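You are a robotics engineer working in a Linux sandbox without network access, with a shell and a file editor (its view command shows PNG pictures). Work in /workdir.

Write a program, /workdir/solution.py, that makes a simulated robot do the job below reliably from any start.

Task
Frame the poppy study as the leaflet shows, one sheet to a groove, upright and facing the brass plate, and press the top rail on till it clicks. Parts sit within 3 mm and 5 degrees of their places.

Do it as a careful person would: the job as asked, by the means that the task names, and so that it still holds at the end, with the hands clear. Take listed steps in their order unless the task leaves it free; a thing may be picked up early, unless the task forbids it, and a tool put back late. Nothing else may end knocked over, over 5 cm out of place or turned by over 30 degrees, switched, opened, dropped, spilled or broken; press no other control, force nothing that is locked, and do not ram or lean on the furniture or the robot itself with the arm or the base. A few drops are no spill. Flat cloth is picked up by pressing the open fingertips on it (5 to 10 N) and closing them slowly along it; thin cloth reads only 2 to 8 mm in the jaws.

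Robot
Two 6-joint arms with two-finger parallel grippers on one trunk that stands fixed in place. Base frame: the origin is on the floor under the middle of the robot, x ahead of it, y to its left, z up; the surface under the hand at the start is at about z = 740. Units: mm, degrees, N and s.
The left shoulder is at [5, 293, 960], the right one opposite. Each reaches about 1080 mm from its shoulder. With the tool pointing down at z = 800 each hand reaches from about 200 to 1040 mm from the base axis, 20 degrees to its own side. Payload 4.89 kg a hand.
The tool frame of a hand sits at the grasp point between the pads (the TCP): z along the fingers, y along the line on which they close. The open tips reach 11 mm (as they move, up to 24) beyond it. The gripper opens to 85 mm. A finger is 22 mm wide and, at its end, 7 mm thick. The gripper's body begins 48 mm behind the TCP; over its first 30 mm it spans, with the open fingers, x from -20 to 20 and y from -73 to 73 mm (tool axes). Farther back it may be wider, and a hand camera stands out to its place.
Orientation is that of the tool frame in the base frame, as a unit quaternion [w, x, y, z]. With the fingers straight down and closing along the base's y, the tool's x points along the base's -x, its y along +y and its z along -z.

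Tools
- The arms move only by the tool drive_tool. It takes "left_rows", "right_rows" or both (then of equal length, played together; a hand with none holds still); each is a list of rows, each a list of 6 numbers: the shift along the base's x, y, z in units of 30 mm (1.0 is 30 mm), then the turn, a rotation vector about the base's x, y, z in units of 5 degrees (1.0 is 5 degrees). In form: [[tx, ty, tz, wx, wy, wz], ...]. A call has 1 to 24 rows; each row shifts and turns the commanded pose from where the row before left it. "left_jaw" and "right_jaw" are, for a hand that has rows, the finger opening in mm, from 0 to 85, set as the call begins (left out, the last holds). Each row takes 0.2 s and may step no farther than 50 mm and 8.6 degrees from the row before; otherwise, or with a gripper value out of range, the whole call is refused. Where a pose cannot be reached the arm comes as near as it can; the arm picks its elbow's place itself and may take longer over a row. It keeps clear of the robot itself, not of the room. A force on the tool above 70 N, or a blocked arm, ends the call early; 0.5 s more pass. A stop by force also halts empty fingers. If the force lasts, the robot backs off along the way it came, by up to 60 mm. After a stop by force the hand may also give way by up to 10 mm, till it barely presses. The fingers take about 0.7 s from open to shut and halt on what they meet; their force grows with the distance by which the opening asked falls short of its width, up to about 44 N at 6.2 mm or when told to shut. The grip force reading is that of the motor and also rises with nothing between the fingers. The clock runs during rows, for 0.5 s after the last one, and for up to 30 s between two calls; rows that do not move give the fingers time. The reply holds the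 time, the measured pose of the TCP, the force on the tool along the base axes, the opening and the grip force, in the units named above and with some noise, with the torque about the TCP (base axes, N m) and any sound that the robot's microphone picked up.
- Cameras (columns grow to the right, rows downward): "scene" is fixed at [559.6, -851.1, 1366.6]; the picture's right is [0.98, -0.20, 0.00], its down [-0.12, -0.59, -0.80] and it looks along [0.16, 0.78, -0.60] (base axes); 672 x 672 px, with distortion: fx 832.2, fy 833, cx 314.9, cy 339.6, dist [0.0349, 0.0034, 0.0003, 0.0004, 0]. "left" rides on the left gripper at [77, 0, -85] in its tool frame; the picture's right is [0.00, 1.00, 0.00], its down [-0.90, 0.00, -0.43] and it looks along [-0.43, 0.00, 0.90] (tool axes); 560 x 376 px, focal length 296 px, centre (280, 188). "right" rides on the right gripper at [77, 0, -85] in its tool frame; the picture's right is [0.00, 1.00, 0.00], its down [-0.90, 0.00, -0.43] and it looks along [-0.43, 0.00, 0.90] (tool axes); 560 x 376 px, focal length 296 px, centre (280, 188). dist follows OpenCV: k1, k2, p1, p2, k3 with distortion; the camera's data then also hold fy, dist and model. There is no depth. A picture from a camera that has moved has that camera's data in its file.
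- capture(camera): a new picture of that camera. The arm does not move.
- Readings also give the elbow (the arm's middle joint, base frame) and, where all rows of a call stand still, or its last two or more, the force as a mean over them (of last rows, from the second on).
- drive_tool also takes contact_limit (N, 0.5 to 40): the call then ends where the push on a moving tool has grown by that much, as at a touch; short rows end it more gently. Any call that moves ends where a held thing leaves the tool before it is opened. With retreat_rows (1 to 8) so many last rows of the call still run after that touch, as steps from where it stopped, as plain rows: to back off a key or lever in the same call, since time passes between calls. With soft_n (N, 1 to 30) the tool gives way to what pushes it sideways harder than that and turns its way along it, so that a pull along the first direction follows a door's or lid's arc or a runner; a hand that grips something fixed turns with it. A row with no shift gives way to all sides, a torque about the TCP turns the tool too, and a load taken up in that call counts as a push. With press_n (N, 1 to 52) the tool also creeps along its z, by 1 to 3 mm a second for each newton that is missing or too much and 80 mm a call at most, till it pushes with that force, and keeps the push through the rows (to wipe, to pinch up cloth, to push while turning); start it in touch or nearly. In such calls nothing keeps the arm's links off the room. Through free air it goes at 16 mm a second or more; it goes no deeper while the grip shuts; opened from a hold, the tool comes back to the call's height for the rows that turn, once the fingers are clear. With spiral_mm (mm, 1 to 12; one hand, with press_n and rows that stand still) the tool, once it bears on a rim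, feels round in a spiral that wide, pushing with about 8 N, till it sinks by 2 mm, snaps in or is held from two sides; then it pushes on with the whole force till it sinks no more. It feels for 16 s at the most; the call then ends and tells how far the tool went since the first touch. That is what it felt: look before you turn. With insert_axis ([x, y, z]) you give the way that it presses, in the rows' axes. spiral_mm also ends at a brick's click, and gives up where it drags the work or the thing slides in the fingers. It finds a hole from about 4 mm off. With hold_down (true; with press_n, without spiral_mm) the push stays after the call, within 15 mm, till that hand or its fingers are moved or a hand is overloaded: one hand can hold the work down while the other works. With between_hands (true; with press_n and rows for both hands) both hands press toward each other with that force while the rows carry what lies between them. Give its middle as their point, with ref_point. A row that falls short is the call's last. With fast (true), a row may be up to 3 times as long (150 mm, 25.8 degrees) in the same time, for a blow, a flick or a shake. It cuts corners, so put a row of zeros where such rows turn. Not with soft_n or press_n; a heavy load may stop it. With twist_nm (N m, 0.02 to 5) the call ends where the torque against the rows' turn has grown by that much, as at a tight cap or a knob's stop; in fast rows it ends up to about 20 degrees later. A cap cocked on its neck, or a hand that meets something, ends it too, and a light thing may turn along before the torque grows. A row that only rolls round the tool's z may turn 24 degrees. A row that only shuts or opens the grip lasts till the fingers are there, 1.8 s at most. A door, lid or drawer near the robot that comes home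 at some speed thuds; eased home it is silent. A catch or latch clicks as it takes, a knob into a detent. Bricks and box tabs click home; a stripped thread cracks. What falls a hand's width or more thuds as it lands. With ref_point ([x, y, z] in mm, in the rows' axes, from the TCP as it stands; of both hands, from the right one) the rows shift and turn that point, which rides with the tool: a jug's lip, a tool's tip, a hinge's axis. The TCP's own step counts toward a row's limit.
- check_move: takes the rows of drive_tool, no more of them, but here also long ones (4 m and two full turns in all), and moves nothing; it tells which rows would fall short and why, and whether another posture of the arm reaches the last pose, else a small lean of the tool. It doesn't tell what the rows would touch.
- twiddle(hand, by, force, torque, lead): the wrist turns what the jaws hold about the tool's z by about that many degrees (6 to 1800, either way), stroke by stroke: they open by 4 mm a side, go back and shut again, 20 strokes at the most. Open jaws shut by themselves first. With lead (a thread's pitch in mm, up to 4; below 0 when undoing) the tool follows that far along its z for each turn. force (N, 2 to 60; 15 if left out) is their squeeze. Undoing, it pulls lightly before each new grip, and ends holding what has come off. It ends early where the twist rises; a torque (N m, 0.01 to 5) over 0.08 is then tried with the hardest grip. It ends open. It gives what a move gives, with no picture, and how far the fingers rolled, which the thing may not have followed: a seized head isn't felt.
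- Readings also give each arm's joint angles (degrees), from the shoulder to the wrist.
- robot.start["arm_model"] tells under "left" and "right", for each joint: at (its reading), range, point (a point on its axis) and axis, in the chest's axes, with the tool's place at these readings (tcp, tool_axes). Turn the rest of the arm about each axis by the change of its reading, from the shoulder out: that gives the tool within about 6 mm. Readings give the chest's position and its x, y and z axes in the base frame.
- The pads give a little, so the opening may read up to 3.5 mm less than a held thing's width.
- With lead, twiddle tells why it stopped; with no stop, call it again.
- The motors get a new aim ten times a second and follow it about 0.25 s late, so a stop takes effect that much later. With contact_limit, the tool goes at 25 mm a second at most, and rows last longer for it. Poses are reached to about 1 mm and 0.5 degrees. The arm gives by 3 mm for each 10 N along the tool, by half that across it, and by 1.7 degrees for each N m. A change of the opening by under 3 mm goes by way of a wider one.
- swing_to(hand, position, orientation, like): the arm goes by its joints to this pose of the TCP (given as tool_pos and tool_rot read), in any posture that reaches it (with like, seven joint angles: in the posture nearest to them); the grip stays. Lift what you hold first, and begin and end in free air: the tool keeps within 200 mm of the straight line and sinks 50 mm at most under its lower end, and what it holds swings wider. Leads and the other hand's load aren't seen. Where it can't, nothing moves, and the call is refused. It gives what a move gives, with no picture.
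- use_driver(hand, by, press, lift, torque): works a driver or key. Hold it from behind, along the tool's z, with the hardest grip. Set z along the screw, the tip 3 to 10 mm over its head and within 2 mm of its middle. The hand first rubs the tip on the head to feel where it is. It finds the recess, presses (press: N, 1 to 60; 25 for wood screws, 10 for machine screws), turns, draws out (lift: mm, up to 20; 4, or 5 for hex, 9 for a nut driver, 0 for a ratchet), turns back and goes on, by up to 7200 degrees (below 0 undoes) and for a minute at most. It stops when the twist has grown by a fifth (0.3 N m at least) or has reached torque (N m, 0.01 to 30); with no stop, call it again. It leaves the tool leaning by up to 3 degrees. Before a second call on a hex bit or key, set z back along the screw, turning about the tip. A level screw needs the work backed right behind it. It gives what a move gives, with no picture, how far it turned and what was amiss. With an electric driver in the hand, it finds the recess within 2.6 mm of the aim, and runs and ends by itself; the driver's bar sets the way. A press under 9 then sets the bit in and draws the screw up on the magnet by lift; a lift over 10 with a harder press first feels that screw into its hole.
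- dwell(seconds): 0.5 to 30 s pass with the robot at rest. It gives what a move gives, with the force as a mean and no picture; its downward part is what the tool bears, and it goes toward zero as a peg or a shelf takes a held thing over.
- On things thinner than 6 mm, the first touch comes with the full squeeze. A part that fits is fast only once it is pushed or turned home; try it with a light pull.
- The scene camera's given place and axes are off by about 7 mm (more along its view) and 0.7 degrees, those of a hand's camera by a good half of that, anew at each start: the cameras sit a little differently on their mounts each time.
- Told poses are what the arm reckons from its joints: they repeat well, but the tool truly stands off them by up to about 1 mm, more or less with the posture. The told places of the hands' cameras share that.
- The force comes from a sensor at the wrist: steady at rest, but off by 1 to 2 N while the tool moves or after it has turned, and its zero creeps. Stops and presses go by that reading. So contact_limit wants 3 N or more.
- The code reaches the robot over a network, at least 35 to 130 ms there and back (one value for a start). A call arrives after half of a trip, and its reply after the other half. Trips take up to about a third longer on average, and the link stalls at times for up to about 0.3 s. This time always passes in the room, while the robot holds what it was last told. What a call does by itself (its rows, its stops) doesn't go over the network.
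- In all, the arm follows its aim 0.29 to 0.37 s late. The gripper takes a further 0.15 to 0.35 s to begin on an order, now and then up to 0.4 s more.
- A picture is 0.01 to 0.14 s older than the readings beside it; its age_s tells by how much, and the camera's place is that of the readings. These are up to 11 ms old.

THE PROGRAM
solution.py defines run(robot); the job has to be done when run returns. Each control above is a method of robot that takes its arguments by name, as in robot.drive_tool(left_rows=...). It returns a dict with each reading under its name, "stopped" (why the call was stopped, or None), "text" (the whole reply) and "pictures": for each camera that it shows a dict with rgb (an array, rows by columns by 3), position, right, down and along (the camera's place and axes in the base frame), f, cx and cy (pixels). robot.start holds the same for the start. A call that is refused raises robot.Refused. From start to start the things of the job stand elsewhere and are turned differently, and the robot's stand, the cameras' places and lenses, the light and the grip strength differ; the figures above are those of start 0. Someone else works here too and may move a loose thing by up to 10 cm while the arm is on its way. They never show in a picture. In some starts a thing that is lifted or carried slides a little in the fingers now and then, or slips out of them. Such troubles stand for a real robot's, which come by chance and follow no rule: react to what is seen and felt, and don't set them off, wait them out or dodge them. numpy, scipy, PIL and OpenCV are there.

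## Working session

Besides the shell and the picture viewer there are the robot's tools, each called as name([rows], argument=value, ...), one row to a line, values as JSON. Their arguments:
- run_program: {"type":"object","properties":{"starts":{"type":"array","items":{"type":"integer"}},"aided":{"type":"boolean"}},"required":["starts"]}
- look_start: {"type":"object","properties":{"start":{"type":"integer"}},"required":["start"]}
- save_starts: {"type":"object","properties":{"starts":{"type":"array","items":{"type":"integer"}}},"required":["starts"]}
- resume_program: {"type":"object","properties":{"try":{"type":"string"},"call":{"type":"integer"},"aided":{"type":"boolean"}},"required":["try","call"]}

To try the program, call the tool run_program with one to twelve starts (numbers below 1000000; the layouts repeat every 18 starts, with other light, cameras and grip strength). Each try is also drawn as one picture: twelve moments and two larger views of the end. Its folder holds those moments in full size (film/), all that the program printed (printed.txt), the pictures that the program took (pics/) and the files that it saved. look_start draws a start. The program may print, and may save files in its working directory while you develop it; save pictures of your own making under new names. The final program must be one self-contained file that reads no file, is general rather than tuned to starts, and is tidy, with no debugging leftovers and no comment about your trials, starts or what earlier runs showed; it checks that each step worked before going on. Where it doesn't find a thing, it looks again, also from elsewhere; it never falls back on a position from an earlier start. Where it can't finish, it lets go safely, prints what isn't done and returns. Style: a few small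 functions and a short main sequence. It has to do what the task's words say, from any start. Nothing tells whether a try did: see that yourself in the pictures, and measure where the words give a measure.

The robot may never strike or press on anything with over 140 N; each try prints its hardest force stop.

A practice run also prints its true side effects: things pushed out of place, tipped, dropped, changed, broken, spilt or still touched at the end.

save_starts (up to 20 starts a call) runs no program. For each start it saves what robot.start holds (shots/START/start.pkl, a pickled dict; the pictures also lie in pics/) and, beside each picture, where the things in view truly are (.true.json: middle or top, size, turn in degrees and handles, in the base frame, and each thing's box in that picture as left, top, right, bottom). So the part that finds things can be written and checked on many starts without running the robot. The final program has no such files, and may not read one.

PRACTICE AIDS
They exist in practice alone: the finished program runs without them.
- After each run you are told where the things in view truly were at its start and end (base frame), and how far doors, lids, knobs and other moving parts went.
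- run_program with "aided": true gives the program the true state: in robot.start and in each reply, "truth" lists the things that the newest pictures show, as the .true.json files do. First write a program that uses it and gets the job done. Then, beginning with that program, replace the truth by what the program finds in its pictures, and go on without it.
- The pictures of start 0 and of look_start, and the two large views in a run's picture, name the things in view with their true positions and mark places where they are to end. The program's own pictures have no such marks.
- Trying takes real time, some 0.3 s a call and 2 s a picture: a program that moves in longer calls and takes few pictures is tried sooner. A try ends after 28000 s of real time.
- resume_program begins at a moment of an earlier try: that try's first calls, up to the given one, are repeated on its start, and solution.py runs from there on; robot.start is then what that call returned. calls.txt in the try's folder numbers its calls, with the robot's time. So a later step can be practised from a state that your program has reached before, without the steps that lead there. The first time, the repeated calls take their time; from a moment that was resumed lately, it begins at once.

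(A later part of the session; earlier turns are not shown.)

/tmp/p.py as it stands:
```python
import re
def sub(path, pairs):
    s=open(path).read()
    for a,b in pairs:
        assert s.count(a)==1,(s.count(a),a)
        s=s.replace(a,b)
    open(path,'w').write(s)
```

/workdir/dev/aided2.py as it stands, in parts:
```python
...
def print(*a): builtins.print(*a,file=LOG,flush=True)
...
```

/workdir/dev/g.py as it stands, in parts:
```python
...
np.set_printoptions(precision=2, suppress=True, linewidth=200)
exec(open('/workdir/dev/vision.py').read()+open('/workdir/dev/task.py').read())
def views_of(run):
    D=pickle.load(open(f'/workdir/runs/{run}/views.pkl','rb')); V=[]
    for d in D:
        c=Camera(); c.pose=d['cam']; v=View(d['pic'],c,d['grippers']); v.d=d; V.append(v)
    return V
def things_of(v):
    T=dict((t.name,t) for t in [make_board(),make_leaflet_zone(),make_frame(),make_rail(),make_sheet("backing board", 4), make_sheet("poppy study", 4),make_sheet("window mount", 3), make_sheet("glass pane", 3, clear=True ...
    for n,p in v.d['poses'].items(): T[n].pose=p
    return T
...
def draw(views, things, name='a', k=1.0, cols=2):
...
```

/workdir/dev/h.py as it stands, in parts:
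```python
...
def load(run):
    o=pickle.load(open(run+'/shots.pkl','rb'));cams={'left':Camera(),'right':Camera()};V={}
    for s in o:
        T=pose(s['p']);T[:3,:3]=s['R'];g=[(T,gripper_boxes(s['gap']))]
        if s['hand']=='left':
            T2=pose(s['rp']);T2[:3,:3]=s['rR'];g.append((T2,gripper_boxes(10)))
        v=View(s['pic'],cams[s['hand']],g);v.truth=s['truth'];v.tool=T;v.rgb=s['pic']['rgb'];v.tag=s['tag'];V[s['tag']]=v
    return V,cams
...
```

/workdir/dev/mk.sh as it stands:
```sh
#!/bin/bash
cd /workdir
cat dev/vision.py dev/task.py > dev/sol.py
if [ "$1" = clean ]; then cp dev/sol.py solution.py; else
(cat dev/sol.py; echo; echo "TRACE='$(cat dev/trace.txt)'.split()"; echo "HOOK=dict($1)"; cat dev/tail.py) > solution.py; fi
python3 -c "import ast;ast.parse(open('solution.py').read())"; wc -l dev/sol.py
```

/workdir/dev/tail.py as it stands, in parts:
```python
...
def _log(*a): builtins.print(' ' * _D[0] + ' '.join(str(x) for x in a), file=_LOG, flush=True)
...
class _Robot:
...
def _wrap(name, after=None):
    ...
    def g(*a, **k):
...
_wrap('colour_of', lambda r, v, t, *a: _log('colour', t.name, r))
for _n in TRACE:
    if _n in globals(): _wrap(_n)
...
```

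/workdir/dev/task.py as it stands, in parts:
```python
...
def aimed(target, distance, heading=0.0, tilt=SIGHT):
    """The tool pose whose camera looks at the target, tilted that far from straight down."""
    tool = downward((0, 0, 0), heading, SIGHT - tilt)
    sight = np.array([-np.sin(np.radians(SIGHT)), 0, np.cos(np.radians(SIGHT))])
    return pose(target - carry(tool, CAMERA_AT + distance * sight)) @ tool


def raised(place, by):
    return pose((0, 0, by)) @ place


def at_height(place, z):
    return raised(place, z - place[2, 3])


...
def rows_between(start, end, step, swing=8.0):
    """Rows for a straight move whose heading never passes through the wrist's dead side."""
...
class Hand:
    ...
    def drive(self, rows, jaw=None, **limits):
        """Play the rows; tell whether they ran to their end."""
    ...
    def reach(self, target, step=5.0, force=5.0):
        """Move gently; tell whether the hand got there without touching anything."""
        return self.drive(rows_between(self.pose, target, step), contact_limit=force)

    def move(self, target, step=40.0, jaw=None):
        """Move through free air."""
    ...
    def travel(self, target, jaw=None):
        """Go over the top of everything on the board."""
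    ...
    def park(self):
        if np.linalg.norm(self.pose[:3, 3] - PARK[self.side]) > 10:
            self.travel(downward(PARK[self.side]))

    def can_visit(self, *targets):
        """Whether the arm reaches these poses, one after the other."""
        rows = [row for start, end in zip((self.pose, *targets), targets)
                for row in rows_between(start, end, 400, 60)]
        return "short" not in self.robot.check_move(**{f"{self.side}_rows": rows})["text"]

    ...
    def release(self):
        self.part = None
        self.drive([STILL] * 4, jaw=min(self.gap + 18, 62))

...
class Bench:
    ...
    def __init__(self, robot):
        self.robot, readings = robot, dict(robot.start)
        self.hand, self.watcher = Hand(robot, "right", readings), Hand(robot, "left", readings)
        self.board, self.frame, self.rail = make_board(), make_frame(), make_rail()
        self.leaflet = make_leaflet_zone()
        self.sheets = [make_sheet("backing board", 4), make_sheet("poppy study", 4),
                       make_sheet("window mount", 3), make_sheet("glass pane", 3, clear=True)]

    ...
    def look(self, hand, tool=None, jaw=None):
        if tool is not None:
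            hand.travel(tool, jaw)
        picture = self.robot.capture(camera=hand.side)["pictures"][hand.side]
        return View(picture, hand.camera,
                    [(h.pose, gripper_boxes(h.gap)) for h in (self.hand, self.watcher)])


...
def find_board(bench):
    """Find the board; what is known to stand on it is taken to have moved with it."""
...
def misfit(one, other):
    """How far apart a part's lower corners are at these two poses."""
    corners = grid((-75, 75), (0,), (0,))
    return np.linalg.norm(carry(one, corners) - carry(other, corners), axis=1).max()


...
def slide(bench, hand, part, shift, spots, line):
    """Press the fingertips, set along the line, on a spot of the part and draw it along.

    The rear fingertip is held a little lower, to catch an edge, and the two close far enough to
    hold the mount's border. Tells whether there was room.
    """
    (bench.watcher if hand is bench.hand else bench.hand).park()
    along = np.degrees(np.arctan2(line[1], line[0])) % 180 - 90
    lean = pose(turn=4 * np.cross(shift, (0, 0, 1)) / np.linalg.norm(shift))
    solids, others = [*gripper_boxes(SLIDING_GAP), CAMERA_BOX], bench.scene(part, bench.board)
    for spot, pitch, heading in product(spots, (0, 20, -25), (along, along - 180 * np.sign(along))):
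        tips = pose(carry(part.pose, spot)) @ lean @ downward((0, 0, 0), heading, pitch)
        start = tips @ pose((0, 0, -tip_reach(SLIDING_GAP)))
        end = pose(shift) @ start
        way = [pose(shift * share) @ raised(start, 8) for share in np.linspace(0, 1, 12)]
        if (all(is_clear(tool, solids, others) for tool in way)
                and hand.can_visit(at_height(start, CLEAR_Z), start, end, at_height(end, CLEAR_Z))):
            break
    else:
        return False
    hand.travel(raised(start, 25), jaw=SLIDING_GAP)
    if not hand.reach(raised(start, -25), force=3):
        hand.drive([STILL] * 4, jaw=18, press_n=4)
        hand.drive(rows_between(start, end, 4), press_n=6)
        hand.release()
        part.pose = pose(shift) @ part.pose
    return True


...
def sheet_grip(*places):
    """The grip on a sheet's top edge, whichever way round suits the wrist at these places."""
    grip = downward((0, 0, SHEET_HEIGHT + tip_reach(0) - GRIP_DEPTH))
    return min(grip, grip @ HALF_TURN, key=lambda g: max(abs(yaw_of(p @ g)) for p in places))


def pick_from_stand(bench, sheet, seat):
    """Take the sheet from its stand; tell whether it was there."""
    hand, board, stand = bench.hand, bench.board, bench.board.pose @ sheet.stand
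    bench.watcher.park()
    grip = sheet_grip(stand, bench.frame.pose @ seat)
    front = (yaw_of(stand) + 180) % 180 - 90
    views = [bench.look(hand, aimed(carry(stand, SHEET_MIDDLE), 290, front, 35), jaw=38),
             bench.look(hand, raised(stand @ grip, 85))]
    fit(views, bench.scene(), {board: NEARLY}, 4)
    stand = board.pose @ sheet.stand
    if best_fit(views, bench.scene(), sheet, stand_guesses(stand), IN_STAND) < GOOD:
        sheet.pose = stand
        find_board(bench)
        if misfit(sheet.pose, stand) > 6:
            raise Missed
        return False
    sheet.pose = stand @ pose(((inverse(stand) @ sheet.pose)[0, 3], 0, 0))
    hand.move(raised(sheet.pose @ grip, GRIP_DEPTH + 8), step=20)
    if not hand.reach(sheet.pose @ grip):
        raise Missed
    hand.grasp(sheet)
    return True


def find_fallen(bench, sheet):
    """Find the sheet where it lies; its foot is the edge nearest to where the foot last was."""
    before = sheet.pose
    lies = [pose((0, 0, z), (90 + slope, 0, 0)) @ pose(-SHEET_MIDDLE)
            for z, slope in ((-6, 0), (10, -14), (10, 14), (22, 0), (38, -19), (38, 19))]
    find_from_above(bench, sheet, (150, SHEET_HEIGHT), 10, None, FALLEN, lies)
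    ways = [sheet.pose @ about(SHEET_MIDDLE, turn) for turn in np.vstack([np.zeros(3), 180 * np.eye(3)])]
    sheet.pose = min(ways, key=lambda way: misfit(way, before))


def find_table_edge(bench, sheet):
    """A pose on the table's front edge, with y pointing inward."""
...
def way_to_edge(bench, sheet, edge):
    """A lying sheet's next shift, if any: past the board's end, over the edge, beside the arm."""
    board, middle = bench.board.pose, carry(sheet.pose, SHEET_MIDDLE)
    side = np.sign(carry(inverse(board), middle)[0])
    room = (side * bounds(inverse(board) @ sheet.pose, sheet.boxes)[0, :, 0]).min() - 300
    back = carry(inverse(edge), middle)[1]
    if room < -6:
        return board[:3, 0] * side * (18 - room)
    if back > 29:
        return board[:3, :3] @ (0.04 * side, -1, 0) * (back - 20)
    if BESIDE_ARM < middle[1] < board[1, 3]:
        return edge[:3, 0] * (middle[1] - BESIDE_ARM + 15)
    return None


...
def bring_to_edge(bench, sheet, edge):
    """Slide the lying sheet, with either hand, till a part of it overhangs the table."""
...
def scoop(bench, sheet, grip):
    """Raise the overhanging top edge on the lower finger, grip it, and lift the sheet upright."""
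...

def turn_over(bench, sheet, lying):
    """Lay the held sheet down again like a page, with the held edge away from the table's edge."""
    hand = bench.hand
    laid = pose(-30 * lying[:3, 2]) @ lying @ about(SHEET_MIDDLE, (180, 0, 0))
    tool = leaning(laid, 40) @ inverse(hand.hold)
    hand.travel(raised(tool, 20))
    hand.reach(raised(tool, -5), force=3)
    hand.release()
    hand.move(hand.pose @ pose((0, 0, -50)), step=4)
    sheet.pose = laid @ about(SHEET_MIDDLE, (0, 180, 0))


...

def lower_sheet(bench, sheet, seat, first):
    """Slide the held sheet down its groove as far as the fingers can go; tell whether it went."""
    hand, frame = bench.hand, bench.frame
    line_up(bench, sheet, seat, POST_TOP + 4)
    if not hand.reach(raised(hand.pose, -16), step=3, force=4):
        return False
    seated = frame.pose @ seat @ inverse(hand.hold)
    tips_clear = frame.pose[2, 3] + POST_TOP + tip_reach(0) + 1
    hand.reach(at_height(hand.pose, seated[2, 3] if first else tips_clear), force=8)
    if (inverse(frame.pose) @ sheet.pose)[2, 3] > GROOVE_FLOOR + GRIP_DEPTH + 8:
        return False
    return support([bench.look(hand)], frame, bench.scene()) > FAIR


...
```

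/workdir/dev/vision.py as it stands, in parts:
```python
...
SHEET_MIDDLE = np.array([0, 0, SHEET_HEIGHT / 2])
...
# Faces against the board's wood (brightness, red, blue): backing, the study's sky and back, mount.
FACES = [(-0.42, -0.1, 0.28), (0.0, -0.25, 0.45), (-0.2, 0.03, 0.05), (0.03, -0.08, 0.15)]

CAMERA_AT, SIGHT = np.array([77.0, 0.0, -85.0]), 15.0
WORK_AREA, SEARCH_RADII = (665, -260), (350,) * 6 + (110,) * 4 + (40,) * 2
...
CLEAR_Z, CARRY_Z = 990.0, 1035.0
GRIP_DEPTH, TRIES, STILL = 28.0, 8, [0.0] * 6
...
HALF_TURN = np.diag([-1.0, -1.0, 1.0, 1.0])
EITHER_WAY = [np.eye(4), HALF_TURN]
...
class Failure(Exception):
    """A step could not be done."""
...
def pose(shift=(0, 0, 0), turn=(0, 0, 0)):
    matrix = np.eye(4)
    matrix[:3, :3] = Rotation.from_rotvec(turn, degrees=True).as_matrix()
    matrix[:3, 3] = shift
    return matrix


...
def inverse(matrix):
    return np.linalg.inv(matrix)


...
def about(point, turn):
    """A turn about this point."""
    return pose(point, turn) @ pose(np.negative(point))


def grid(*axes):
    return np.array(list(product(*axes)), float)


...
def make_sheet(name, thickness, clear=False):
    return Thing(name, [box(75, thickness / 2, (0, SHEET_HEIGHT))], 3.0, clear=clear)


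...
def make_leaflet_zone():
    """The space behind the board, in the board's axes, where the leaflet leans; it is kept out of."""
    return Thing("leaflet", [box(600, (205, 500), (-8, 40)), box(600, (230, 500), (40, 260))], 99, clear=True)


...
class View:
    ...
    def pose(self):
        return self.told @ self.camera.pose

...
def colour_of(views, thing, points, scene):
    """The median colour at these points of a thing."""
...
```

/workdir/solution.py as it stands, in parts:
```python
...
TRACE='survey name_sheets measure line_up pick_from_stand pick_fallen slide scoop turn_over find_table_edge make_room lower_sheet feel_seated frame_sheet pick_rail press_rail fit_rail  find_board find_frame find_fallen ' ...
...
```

View /workdir/start0/pics/000_scene.png

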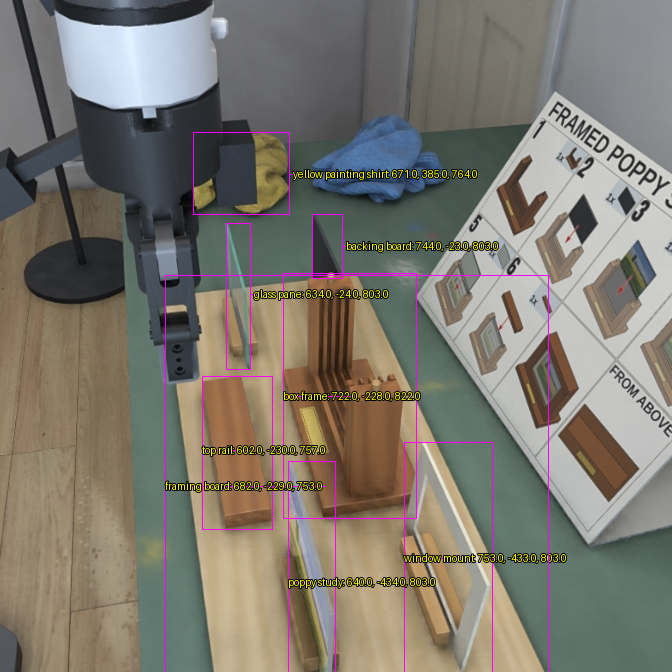

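```bash
cd /workdir && cat > /tmp/a.py <<'E'
exec(open('/workdir/dev/g.py').read())
V=views_of('037_start48')
draw([V[i] for i in (15,22,33,44,45,47)],[],k=1.0,cols=2)
E
python3 /tmp/a.py; sed -n 255,335p runs/037_start48/log.txt | cut -c1-200
```

```text
   best_fit [32, 33] 78 0.98 poppy study mid[ 569.78 -720.94  741.42] x[ 0.04 -1.    0.01] top[-1.   -0.04 -0.02]
   misfit 2.38 [ 0.97 -1.67  0.74 -2.73 -0.    0.28]
  == scoop poppy study
   check every row is in reach
   #128 237.5 r [493.2, -724.5, 990.3] 93.5 F [-3.8, 4.0, -2.5] gap 51.8 0.1 {'right_jaw': 52}  
   #129 239.6 r [494.0, -723.9, 755.2] 93.5 F [-4.2, 4.4, -2.9] gap 51.8 0.1 {'right_jaw': 52}  
         * poppy study ([612.0, -782.0, 742.0], -88.0, 90, [740.0, 744.0])
   #130 241.6 r [527.9, -722.8, 756.2] 93.5 F [-0.4, 0.1, 0.0] gap 51.8 0.1 {'contact_limit': 5.0}  
   #131 243.9 r [531.5, -721.9, 793.2] 91.6 F [0.5, 0.1, -0.7] gap 51.8 0.0 {'contact_limit': 5.0}  
   #132 246.4 r [531.5, -721.9, 793.3] 91.7 F [0.2, -0.1, -0.5] gap 0.0 20.2 {'right_jaw': 0}  
   !! scoop Missed()
  !! pick_fallen Missed()
 #133 248.3 r [531.6, -721.9, 793.3] 91.7 F [0.2, 0.2, -0.5] gap 17.9 0.0 {'right_jaw': 18.0}  
 == pick_from_stand poppy study
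  #134 250.1 r [531.6, -721.5, 990.2] 91.7 F [0.4, -0.1, 0.4] gap 17.9 0.1   
  #135 253.8 r [632.6, -444.6, 986.1] 2.3 F [4.0, -3.9, 1.8] gap 38.1 0.0 {'right_jaw': 38}  
  view 34 right
  #137 257.1 r [696.5, -442.0, 989.1] -87.7 F [5.2, -7.0, 4.2] gap 38.1 0.0   
  #138 258.4 r [696.4, -442.0, 939.1] -88.2 F [5.7, -7.2, 5.0] gap 38.1 0.1   
  view 35 right
  fit [34, 35] framing board mid[ 734.32 -234.96  756.4 ] yaw -87.86 tilt[-0. -0.] [0.7  0.79]
  best_fit [34, 35] 9 0.36 poppy study mid[ 696.71 -455.75  802.16] yaw -87.77 tilt[ 0.96 -0.1 ]
  == find_board
   #140 260.0 r [696.5, -442.0, 990.0] -88.2 F [5.3, -6.8, 4.7] gap 38.1 0.0   
   #141 263.3 r [635.3, -234.1, 1119.7] 0.0 F [5.2, -5.0, 3.2] gap 38.1 0.1   
   view 36 right
   #143 265.0 r [760.2, -235.1, 1118.8] -0.1 F [4.7, -5.2, 2.8] gap 38.1 0.0   
   view 37 right
   best_fit [36, 37] 26 0.89 framing board mid[ 734.17 -235.36  756.18] yaw -87.94 tilt[-0. -0.]
  misfit 0.67 [ 0.34 -0.43 -0.22 -0.    0.   -0.08]
 -> pick_from_stand False
 == pick_fallen poppy study
  == find_fallen poppy study
   #145 269.7 r [632.0, -441.9, 1120.0] 0.4 F [5.1, -4.7, 3.0] gap 38.1 0.0   
   view 38 right
   #147 271.4 r [761.6, -441.2, 1119.0] -0.1 F [4.8, -5.0, 3.1] gap 38.1 0.2   
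   view 39 right
   best_fit [38, 39] 78 0.88 poppy study mid[ 611.6  -779.03  745.76] x[ 0.03 -1.   -0.01] top[-1.   -0.03  0.  ]
  == find_table_edge poppy study
   #149 276.3 r [613.7, -701.1, 1042.4] -0.1 F [5.2, -4.7, 2.8] gap 38.1 0.2   
   view 40 right
   #151 277.5 r [634.3, -699.7, 1042.9] -0.0 F [4.5, -4.5, 3.2] gap 38.1 0.1   
   view 41 right
   #153 278.6 r [670.7, -699.9, 1042.2] -0.1 F [4.3, -5.3, 3.2] gap 38.1 0.0   
   view 42 right
   best_fit [40, 41, 42] 30 1.00 table's edge mid[ 547.53 -700.    740.  ] yaw -89.95 tilt[0. 0.]
  == slide poppy study
   check every row is in reach
   #156 282.7 r [658.3, -778.3, 989.5] -87.9 F [5.7, -6.8, 4.5] gap 30.1 0.1 {'right_jaw': 30.0}  
   #157 284.6 r [658.6, -776.6, 793.5] -87.9 F [5.1, -7.2, 4.8] gap 30.1 0.1 {'right_jaw': 30.0}  
   #158 286.7 r [659.0, -777.4, 765.8] -87.9 F [-0.1, 0.5, 1.8] gap 30.1 0.3 {'contact_limit': 3} STOP  the force on the tool changed by as much as  
   #159 288.6 r [658.0, -777.4, 766.6] -88.0 F [-0.3, 0.6, 4.6] gap 18.2 1.3 {'press_n': 4, 'right_jaw': 18}  
         * poppy study ([611.0, -782.0, 742.0], -88.0, 90, [740.0, 744.0])
   #160 291.6 r [614.2, -781.3, 766.6] -87.8 F [2.4, 0.6, 4.2] gap 18.2 0.7 {'press_n': 6}  
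         * poppy study ([567.0, -786.0, 742.0], -88.0, 90, [740.0, 744.0])
   #161 293.9 r [614.1, -781.3, 766.8] -87.9 F [0.9, 0.1, -0.1] gap 35.8 0.1 {'right_jaw': 36.2}  
  -> slide True
  == find_fallen poppy study
   #162 296.0 r [613.7, -781.0, 988.3] -87.9 F [0.4, 0.0, 0.0] gap 35.8 0.0   
   #163 299.2 r [540.5, -719.9, 1118.3] -0.2 F [-0.5, 2.4, -2.0] gap 35.8 0.1   
   view 43 right
   #165 301.0 r [665.5, -719.5, 1119.2] -0.3 F [-0.1, 2.4, -2.0] gap 35.8 0.1   
   view 44 right
   best_fit [43, 44] 78 0.98 poppy study mid[ 567.09 -785.18  741.16] x[ 0.04 -1.    0.02] top[-1.   -0.04  0.  ]
   misfit 7.33 [ 2.68 -4.62  0.69 -0.03  0.14  1.64]
  == scoop poppy study
   check every row is in reach
   #168 307.2 r [490.7, -788.3, 990.7] -84.9 F [1.5, 1.9, -2.7] gap 51.8 0.0 {'right_jaw': 52}  
   #169 309.3 r [490.4, -788.4, 756.3] -86.2 F [1.6, 1.6, -2.7] gap 51.8 0.1 {'right_jaw': 52}  
   #170 311.6 r [526.0, -785.6, 756.9] -85.7 F [-0.5, 0.4, 0.2] gap 51.8 0.0 {'contact_limit': 5.0}  
   #171 313.8 r [530.3, -785.6, 794.2] -85.7 F [0.7, 0.0, -0.6] gap 51.8 0.3 {'contact_limit': 5.0}  
         * poppy study ([572.0, -786.0, 757.0], -87.0, 106, [740.0, 775.0])
   #172 316.3 r [530.3, -785.7, 795.4] -86.1 F [1.3, 0.1, 2.6] gap 4.5 25.4 {'right_jaw': 0}  
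         * poppy study ([584.0, -784.0, 767.0], -87.0, 117, [740.0, 794.0])
   #173 318.1 r [530.4, -784.7, 893.7] -85.6 F [0.7, 0.1, -0.6] gap 3.8 25.1   
         * poppy study ([587.0, -783.0, 860.0], -86.0, 121, [830.0, 891.0])
   #174 320.8 r [621.9, -783.0, 1034.0] -86.9 F [-0.7, -1.9, 1.9] gap 3.8 25.5   
         * poppy study ([622.0, -782.0, 968.0], -87.0, 178, [910.0, 1026.0])
 #175 321.9 r [622.0, -783.3, 1035.8] -86.9 F [-0.4, -1.5, 1.8] gap 3.8 25.0   
       * poppy study ([622.0, -782.0, 970.0], -87.0, 178, [912.0, 1028.0])
 == lower_sheet poppy study
```

View /workdir/v/a.png

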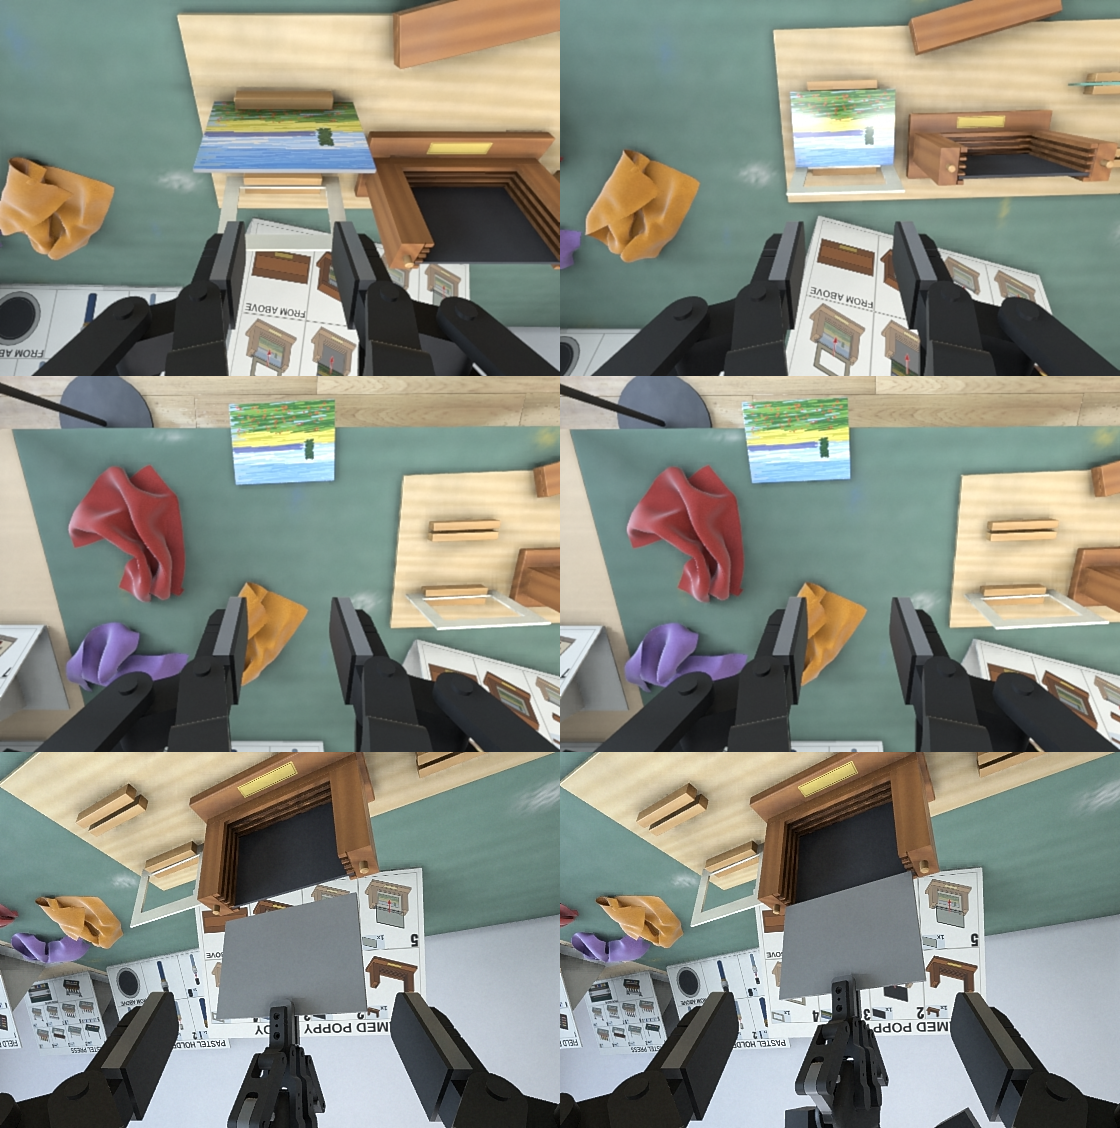

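```bash
cd /workdir && python3 - <<'E'
import pickle,glob,json
fs=sorted(glob.glob('shots/*/start.pkl'),key=lambda f:int(f.split('/')[1]))
s=pickle.load(open(fs[0],'rb'))
for j in s['arm_model']['right']['joints'] if 'joints' in s['arm_model']['right'] else s['arm_model']['right'].items(): print(j)
import re,ast
seen={}
for f in glob.glob('runs/*/log.txt'):
    st=int(f.split('start')[-1].split('/')[0])
    t=open(f).read()
    T={}
    for m in re.finditer(r'\* ([a-z ]+) (\(.*\))',t): T.setdefault(m[1],ast.literal_eval(m[2]))
    if 'box frame' in T and 'poppy study' in T and 'framing board' in T: seen[st%18]=(T['framing board'][:2],T['box frame'][:2],T['poppy study'][:2])
for k in sorted(seen): print(k,seen[k])
E
```

```text
('at', [-15.54, -0.84, 0.0, 102.9, 102.07, 89.99, -15.55])
('range', [[-170.0, 170.0], [-95.0, 112.0], [0.0, 0.0], [2.0, 164.0], [-66.0, 273.0], [-170.0, 170.0], [-175.0, 175.0]])
('point', [[60.0, -420.0, 0.0], [97.0, -287.0, 0.0], [97.0, -287.0, 0.0], [55.9, -411.6, 425.0], [425.2, -514.3, 343.0], [459.2, -391.9, 343.0], [555.6, -418.7, 243.0]])
('axis', [[0.0, 0.0, 1.0], [0.2679, 0.9634, 0.0], [0.0, 0.0, 0.0], [0.2679, 0.9634, 0.0], [-0.2679, -0.9634, 0.0], [-0.9634, 0.2679, -0.0001], [0.0001, 0.0001, -1.0]])
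('slides', [False, False, False, False, False, False, False])
('tcp', [555.6, -418.7, 101.0])
('tool_axes', [[-1.0, -0.0001, -0.0001], [-0.0001, 1.0, 0.0001], [0.0001, 0.0001, -1.0]])
0 (([682.0, -229.0, 753.0], -89.0), ([722.0, -228.0, 822.0], -89.0), ([640.0, -434.0, 803.0], -89.0))
1 (([684.0, -200.0, 753.0], -85.0), ([724.0, -197.0, 822.0], -85.0), ([659.0, -409.0, 803.0], -85.0))
2 (([727.0, -308.0, 753.0], -91.0), ([767.0, -309.0, 822.0], -91.0), ([679.0, -513.0, 803.0], -91.0))
3 (([682.0, -250.0, 753.0], -90.0), ([722.0, -250.0, 822.0], -90.0), ([637.0, -455.0, 803.0], -90.0))
4 (([687.0, -277.0, 753.0], -88.0), ([727.0, -276.0, 822.0], -88.0), ([649.0, -484.0, 803.0], -88.0))
5 (([687.0, -209.0, 753.0], -91.0), ([704.0, -253.0, 822.0], 165.0), ([637.0, -413.0, 803.0], -91.0))
6 (([681.0, -236.0, 753.0], -88.0), ([721.0, -234.0, 822.0], -88.0), ([642.0, -442.0, 803.0], -88.0))
7 (([732.0, -250.0, 753.0], -90.0), ([772.0, -250.0, 822.0], -90.0), ([687.0, -455.0, 803.0], -90.0))
8 (([684.0, -308.0, 753.0], -90.0), ([724.0, -307.0, 822.0], -90.0), ([641.0, -513.0, 803.0], -90.0))
9 (([693.0, -256.0, 753.0], -90.0), ([797.0, -268.0, 822.0], 90.0), ([649.0, -461.0, 803.0], -90.0))
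10 (([678.0, -332.0, 753.0], -87.0), ([718.0, -330.0, 822.0], -87.0), ([643.0, -538.0, 803.0], -87.0))
11 (([693.0, -273.0, 753.0], -89.0), ([703.0, -281.0, 822.0], -173.0), ([651.0, -479.0, 803.0], -89.0))
12 (([734.0, -235.0, 753.0], -88.0), ([774.0, -234.0, 822.0], -88.0), ([697.0, -442.0, 803.0], -88.0))
13 (([682.0, -250.0, 753.0], -90.0), ([722.0, -250.0, 822.0], -90.0), ([637.0, -455.0, 803.0], -90.0))
14 (([682.0, -200.0, 753.0], -90.0), ([722.0, -200.0, 822.0], -90.0), ([637.0, -405.0, 803.0], -90.0))
15 (([730.0, -238.0, 753.0], -88.0), ([770.0, -236.0, 822.0], -88.0), ([693.0, -444.0, 803.0], -88.0))
16 (([685.0, -236.0, 753.0], -88.0), ([725.0, -235.0, 822.0], -88.0), ([645.0, -442.0, 803.0], -88.0))
17 (([683.0, -354.0, 753.0], -88.0), ([706.0, -384.0, 822.0], -15.0), ([645.0, -561.0, 803.0], -88.0))
```

```bash
cd /workdir && cp dev/task.py dev/task_v3.py && cp dev/vision.py dev/vision_v3.py && cat > /tmp/e.py <<'E'
exec(open('/tmp/p.py').read())
sub('/workdir/dev/task.py',[
('''        hand.drive(rows_between(start, end, 4), press_n=6)
        hand.release()
''','''        hand.drive(rows_between(start, end, 4), press_n=6)
        hand.drive([STILL] * 3, jaw=24)
'''),
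('''    hand, board, stand = bench.hand, bench.board, bench.board.pose @ sheet.stand
    bench.watcher.park()
''','''    hand, board, last_seen = bench.hand, bench.board, sheet.pose
    stand = board.pose @ sheet.stand
    bench.watcher.park()
'''),
('''        sheet.pose = stand
        find_board(bench)
        if misfit(sheet.pose, stand) > 6:
''','''        sheet.pose = last_seen
        find_board(bench)
        if misfit(board.pose @ sheet.stand, stand) > 6:
'''),
('''    """Find the sheet where it lies; its foot is the edge nearest to where the foot last was."""
    before = sheet.pose
''','''    """Find the sheet where it lies: on the table, on the board, or propped on a stand."""
'''),
('''    ways = [sheet.pose @ about(SHEET_MIDDLE, turn) for turn in np.vstack([np.zeros(3), 180 * np.eye(3)])]
    sheet.pose = min(ways, key=lambda way: misfit(way, before))
''',''),
("(back - 20)","(back - 22)"),
])
s=open('/workdir/dev/task.py').read()
a=s.index('def turn_over'); b=s.index('def lower_sheet')
s=s[:a]+'''def turn_over(bench, sheet, edge):
    """Lay the held sheet down again like a page, with its free edge toward the table's edge."""
    hand = bench.hand
    bench.watcher.park()
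    laid = edge @ pose(((inverse(edge) @ hand.taken_from)[0, 3], 22, 0), (-50, 0, 0))
    for turn in EITHER_WAY:
        tool = laid @ turn @ inverse(hand.hold)
        if hand.can_visit(at_height(tool, CARRY_Z), tool, tool @ pose((0, 0, -50))):
            hand.travel(raised(tool, 25))
            if not hand.reach(raised(tool, -12), force=3):
                hand.release()
                return hand.move(hand.pose @ pose((0, 0, -50)), step=4)
    raise Failure(f"the {sheet.name} cannot be turned the right way up")


def sky_in(view, study):
    """How much bluer the study's upper part looks than its lower; its back is plain."""
    upper, lower = (colour_of([view], study, grid(range(-60, 61, 5), (0,), (z - 6, z, z + 6)), [])
                    for z in (92, 18))
    return np.log(upper[2] / upper[1] * lower[1] / lower[2])


def is_upright(bench, study):
    """Show the held study's face to the left camera."""
    hand = bench.hand
    hand.travel(at_height(pose((*WORK_AREA, 0), (0, 0, -90)) @ inverse(hand.hold), CARRY_Z))
    return sky_in(bench.look(bench.watcher, aimed((*WORK_AREA, 880), 330, -25, 55)), study) > SKY


def pick_fallen(bench, sheet, seat):
    """Take up a fallen sheet at the table's edge. Only the study has a face and a right way up."""
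    find_fallen(bench, sheet)
    edge = find_table_edge(bench, sheet)
    bring_to_edge(bench, sheet, edge)
    if abs(sheet.pose[:3, 2] @ edge[:3, 1]) < 0.75:
        raise Failure(f"the fallen {sheet.name} lies crosswise")
    if sheet.pose[:3, 2] @ edge[:3, 1] > 0:
        sheet.pose = sheet.pose @ about(SHEET_MIDDLE, (0, 180, 0))
    if sheet is bench.study and (abs(sky_in(bench.look(bench.hand), sheet)) > SKY) == (sheet.pose[2, 1] > 0):
        sheet.pose = sheet.pose @ HALF_TURN
    scoop(bench, sheet, sheet_grip(bench.frame.pose @ seat))
    if sheet is bench.study and not is_upright(bench, sheet):
        turn_over(bench, sheet, edge)
        raise Missed


'''+s[b:]
open('/workdir/dev/task.py','w').write(s)
sub('/workdir/dev/task.py',[
('''        self.leaflet = make_leaflet_zone()
        self.sheets = [make_sheet("backing board", 4), make_sheet("poppy study", 4),
''','''        self.leaflet, self.study = make_leaflet_zone(), make_sheet("poppy study", 4)
        self.sheets = [make_sheet("backing board", 4), self.study,
''')])
sub('/workdir/dev/vision.py',[
('''(0.03, -0.08, 0.15)]
''','''(0.03, -0.08, 0.15)]
SKY = 0.2
''')])
sub('/workdir/dev/tail.py',[("for _n in TRACE:","_wrap('sky_in', lambda r, v, t: _log('sky', v.n, f'{r:.2f}'))\nfor _n in TRACE:")])
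E
python3 /tmp/e.py; echo -n " is_upright" >> dev/trace.txt; dev/mk.sh "poppy=1"
cat > /tmp/a.py <<'E'
exec(open('/workdir/dev/g.py').read())
import glob,re
for run in sorted(glob.glob('/workdir/runs/03[2-7]_*')):
    r=run.split('/')[-1]
    t=open(run+'/log.txt').read()
    ms=re.findall(r'best_fit \[([\d, ]+)\] \d+ ([\d.]+) poppy study',t)
    if 'find_fallen poppy' not in t: continue
    V=views_of(r); out=[]
    for m in ms:
        if float(m[1])<0.82: continue
        k=int(m[0].split(',')[-1])
        v=V[k]; T=things_of(v); 
        nxt=V[min(k+1,len(V)-1)]
        T['poppy study'].pose=things_of(nxt)['poppy study'].pose if v.d['hand']=='right' else T['poppy study'].pose
        if T['poppy study'].pose is None: continue
        try: out.append(f"{k}{v.d['hand'][0]}:{sky_in(v,T['poppy study']):.2f}")
        except Failure: out.append(f'{k}:hidden')
    print(r,*out)
E
python3 /tmp/a.py
```

```text
1090 dev/sol.py
036_start39 29r:0.08 35r:0.00 40r:0.01 42:hidden 44:hidden 46:hidden 48r:-0.02 54r:-0.70 59:hidden 60l:0.01 62l:0.00
036_start40 29r:0.06 35r:0.00 40r:0.01 42r:-0.23 44r:0.00 46:hidden 47l:0.87 49l:0.83
036_start43 30r:0.08 36r:0.01 41r:-0.03 43r:-0.24 45r:0.01 47:hidden 48:hidden 50l:0.82
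036_start47 29r:0.10 35r:0.01 40r:0.01 42:hidden 44:hidden 46:hidden 47l:0.95 49l:0.80
037_start38 22r:0.05 32r:0.52 37r:0.51 39:hidden 41r:0.75 43r:-0.46
037_start45 16r:0.04 22r:0.40 27r:0.52 29:hidden 31:hidden 33r:-0.48
037_start48 16r:0.03 22r:0.33 27r:0.45 29:hidden 31r:0.10 33r:-0.53 39:hidden 44:hidden 45l:0.01 47l:0.01
037_start51 16r:0.04 22r:0.51 27r:0.57 29:hidden 31r:0.10 33r:-0.51 35r:0.00 39l:0.82 41l:0.84
```

run_program(starts=[38,45,48,53], aided=true)

```text
start 38: the program ran to its end; ended at 666 s after 326 calls; force stops 0; side effects: bf study on the floor; picture: runs/038_start38/film.png
truly, at the start (base frame, mm): box frame middle [767.0, -309.0, 822.0], turned -91.0 degrees; glass pane middle [686.0, -103.0, 803.0], turned -91.0 degrees; window mount middle [793.0, -514.0, 803.0], turned -91.0 degrees; poppy study middle [679.0, -513.0, 803.0], turned -91.0 degrees; backing board middle [796.0, -104.0, 803.0], turned -91.0 degrees; top rail middle [624.0, -83.0, 757.0], turned 79.0 degrees; framing board middle [727.0, -308.0, 753.0], turned -91.0 degrees
truly, at the end (base frame, mm): box frame middle [767.0, -310.0, 822.0], turned -91.0 degrees; glass pane middle [686.0, -104.0, 803.0], turned -91.0 degrees; window mount middle [790.0, -515.0, 803.0], turned -90.0 degrees; poppy study middle [510.0, -500.0, 2.0], turned 113.0 degrees; backing board middle [780.0, -310.0, 830.0], turned -91.0 degrees; top rail middle [624.0, -84.0, 757.0], turned 80.0 degrees; yellow painting shirt middle [721.0, 335.0, 764.0], its own corners (two of the hem, then the upper outer ends) [[697.0, 362.0, 741.0], [684.0, 315.0, 742.0], [746.0, 244.0, 741.0], [626.0, 413.0, 743.0]], the middle of its top edge [724.0, 376.0, 741.0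], 25% lying open; red duster middle [719.0, -1003.0, 754.0], its own corners [[802.0, -942.0, 741.0], [799.0, -1056.0, 741.0], [728.0, -1117.0, 741.0], [598.0, -973.0, 741.0]], 42% lying open
Stopped: the poppy study is not to be seen. Not fitted: poppy study, window mount, glass pane, top rail.

start 45: the program ran to its end; ended at 232 s after 128 calls; force stops 0; side effects: none; picture: runs/038_start45/film.png
truly, at the start (base frame, mm): box frame middle [797.0, -268.0, 822.0], turned 90.0 degrees; glass pane middle [648.0, -51.0, 803.0], turned -90.0 degrees; window mount middle [763.0, -461.0, 803.0], turned -90.0 degrees; poppy study middle [649.0, -461.0, 803.0], turned -90.0 degrees; backing board middle [758.0, -51.0, 803.0], turned -90.0 degrees; top rail middle [579.0, -196.0, 757.0], turned 100.0 degrees; framing board middle [693.0, -256.0, 753.0], turned -90.0 degrees
truly, at the end (base frame, mm): box frame middle [797.0, -268.0, 822.0], turned 90.0 degrees; glass pane middle [648.0, -51.0, 803.0], turned -90.0 degrees; window mount middle [759.0, -461.0, 803.0], turned -90.0 degrees; poppy study middle [517.0, -721.0, 742.0], turned -87.0 degrees; backing board middle [784.0, -268.0, 830.0], turned 90.0 degrees; top rail middle [579.0, -196.0, 757.0], turned 100.0 degrees; orange duster middle [849.0, -789.0, 755.0], its own corners [[868.0, -763.0, 741.0], [879.0, -847.0, 741.0], [809.0, -740.0, 741.0], [793.0, -678.0, 741.0]], 35% lying open; red duster middle [669.0, -953.0, 754.0], its own corners [[752.0, -892.0, 741.0], [749.0, -1006.0, 741.0], [678.0, -1067.0, 741.0], [548.0, -923.0, 741.0]], 42% lying open; yellow painting shirt middle [671.0, 385.0, 764.0], its own corners (two of the hem, then the upper outer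 ends) [[647.0, 412.0, 741.0], [634.0, 364.0, 742.0], [696.0, 294.0, 741.0], [576.0, 463.0, 743.0]], the middle of its top edge [674.0, 426.0, 741.0], 25% lying open
Stopped: the poppy study is hidden. Not fitted: poppy study, window mount, glass pane, top rail.

start 48: the program ran to its end; ended at 300 s after 177 calls; force stops 0; side effects: none; picture: runs/038_start48/film.png
truly, at the start (base frame, mm): box frame middle [774.0, -234.0, 822.0], turned -88.0 degrees; glass pane middle [682.0, -32.0, 803.0], turned -88.0 degrees; window mount middle [810.0, -438.0, 803.0], turned -88.0 degrees; poppy study middle [697.0, -442.0, 803.0], turned -88.0 degrees; backing board middle [792.0, -28.0, 803.0], turned -88.0 degrees; top rail middle [599.0, -250.0, 757.0], turned -74.0 degrees; framing board middle [734.0, -235.0, 753.0], turned -88.0 degrees
truly, at the end (base frame, mm): box frame middle [776.0, -235.0, 822.0], turned -88.0 degrees; glass pane middle [763.0, -236.0, 830.0], turned -88.0 degrees; window mount middle [771.0, -235.0, 830.0], turned -88.0 degrees; poppy study middle [780.0, -235.0, 830.0], turned -88.0 degrees; top rail middle [776.0, -235.0, 896.0], turned -88.0 degrees; framing board middle [734.0, -235.0, 753.0], turned -88.0 degrees; frame leaflet middle [1050.0, -305.0, 873.0], turned -106.0 degrees
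The study is framed and the top rail has clicked on.

start 53: the program ran to its end; ended at 342 s after 193 calls; force stops 0; side effects: none; picture: runs/038_start53/film.png
truly, at the start (base frame, mm): box frame middle [706.0, -384.0, 822.0], turned -15.0 degrees; glass pane middle [632.0, -151.0, 803.0], turned -88.0 degrees; window mount middle [758.0, -557.0, 803.0], turned -88.0 degrees; poppy study middle [645.0, -561.0, 803.0], turned -88.0 degrees; backing board middle [742.0, -147.0, 803.0], turned -88.0 degrees; top rail middle [537.0, -436.0, 755.0], turned 84.0 degrees; framing board middle [683.0, -354.0, 753.0], turned -88.0 degrees
truly, at the end (base frame, mm): box frame middle [706.0, -384.0, 822.0], turned -15.0 degrees; glass pane middle [704.0, -397.0, 830.0], turned -15.0 degrees; window mount middle [705.0, -389.0, 830.0], turned -15.0 degrees; poppy study middle [708.0, -381.0, 830.0], turned -15.0 degrees; backing board middle [710.0, -371.0, 830.0], turned -15.0 degrees; top rail middle [706.0, -384.0, 896.0], turned 166.0 degrees; framing board middle [683.0, -354.0, 753.0], turned -88.0 degrees; frame leaflet middle [953.0, -470.0, 873.0], turned -92.0 degrees; yellow painting shirt middle [671.0, 285.0, 764.0], its own corners (two of the hem, then the upper outer ends) [[647.0, 312.0, 741.0], [634.0, 264.0, 742.0], [696.0, 194.0, 741.0], [576.0, 363.0, 743.0]], the middle of its top edge [674.0, 326.0, 741.0], 25% lying open
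The study is framed and the top rail has clicked on.
```

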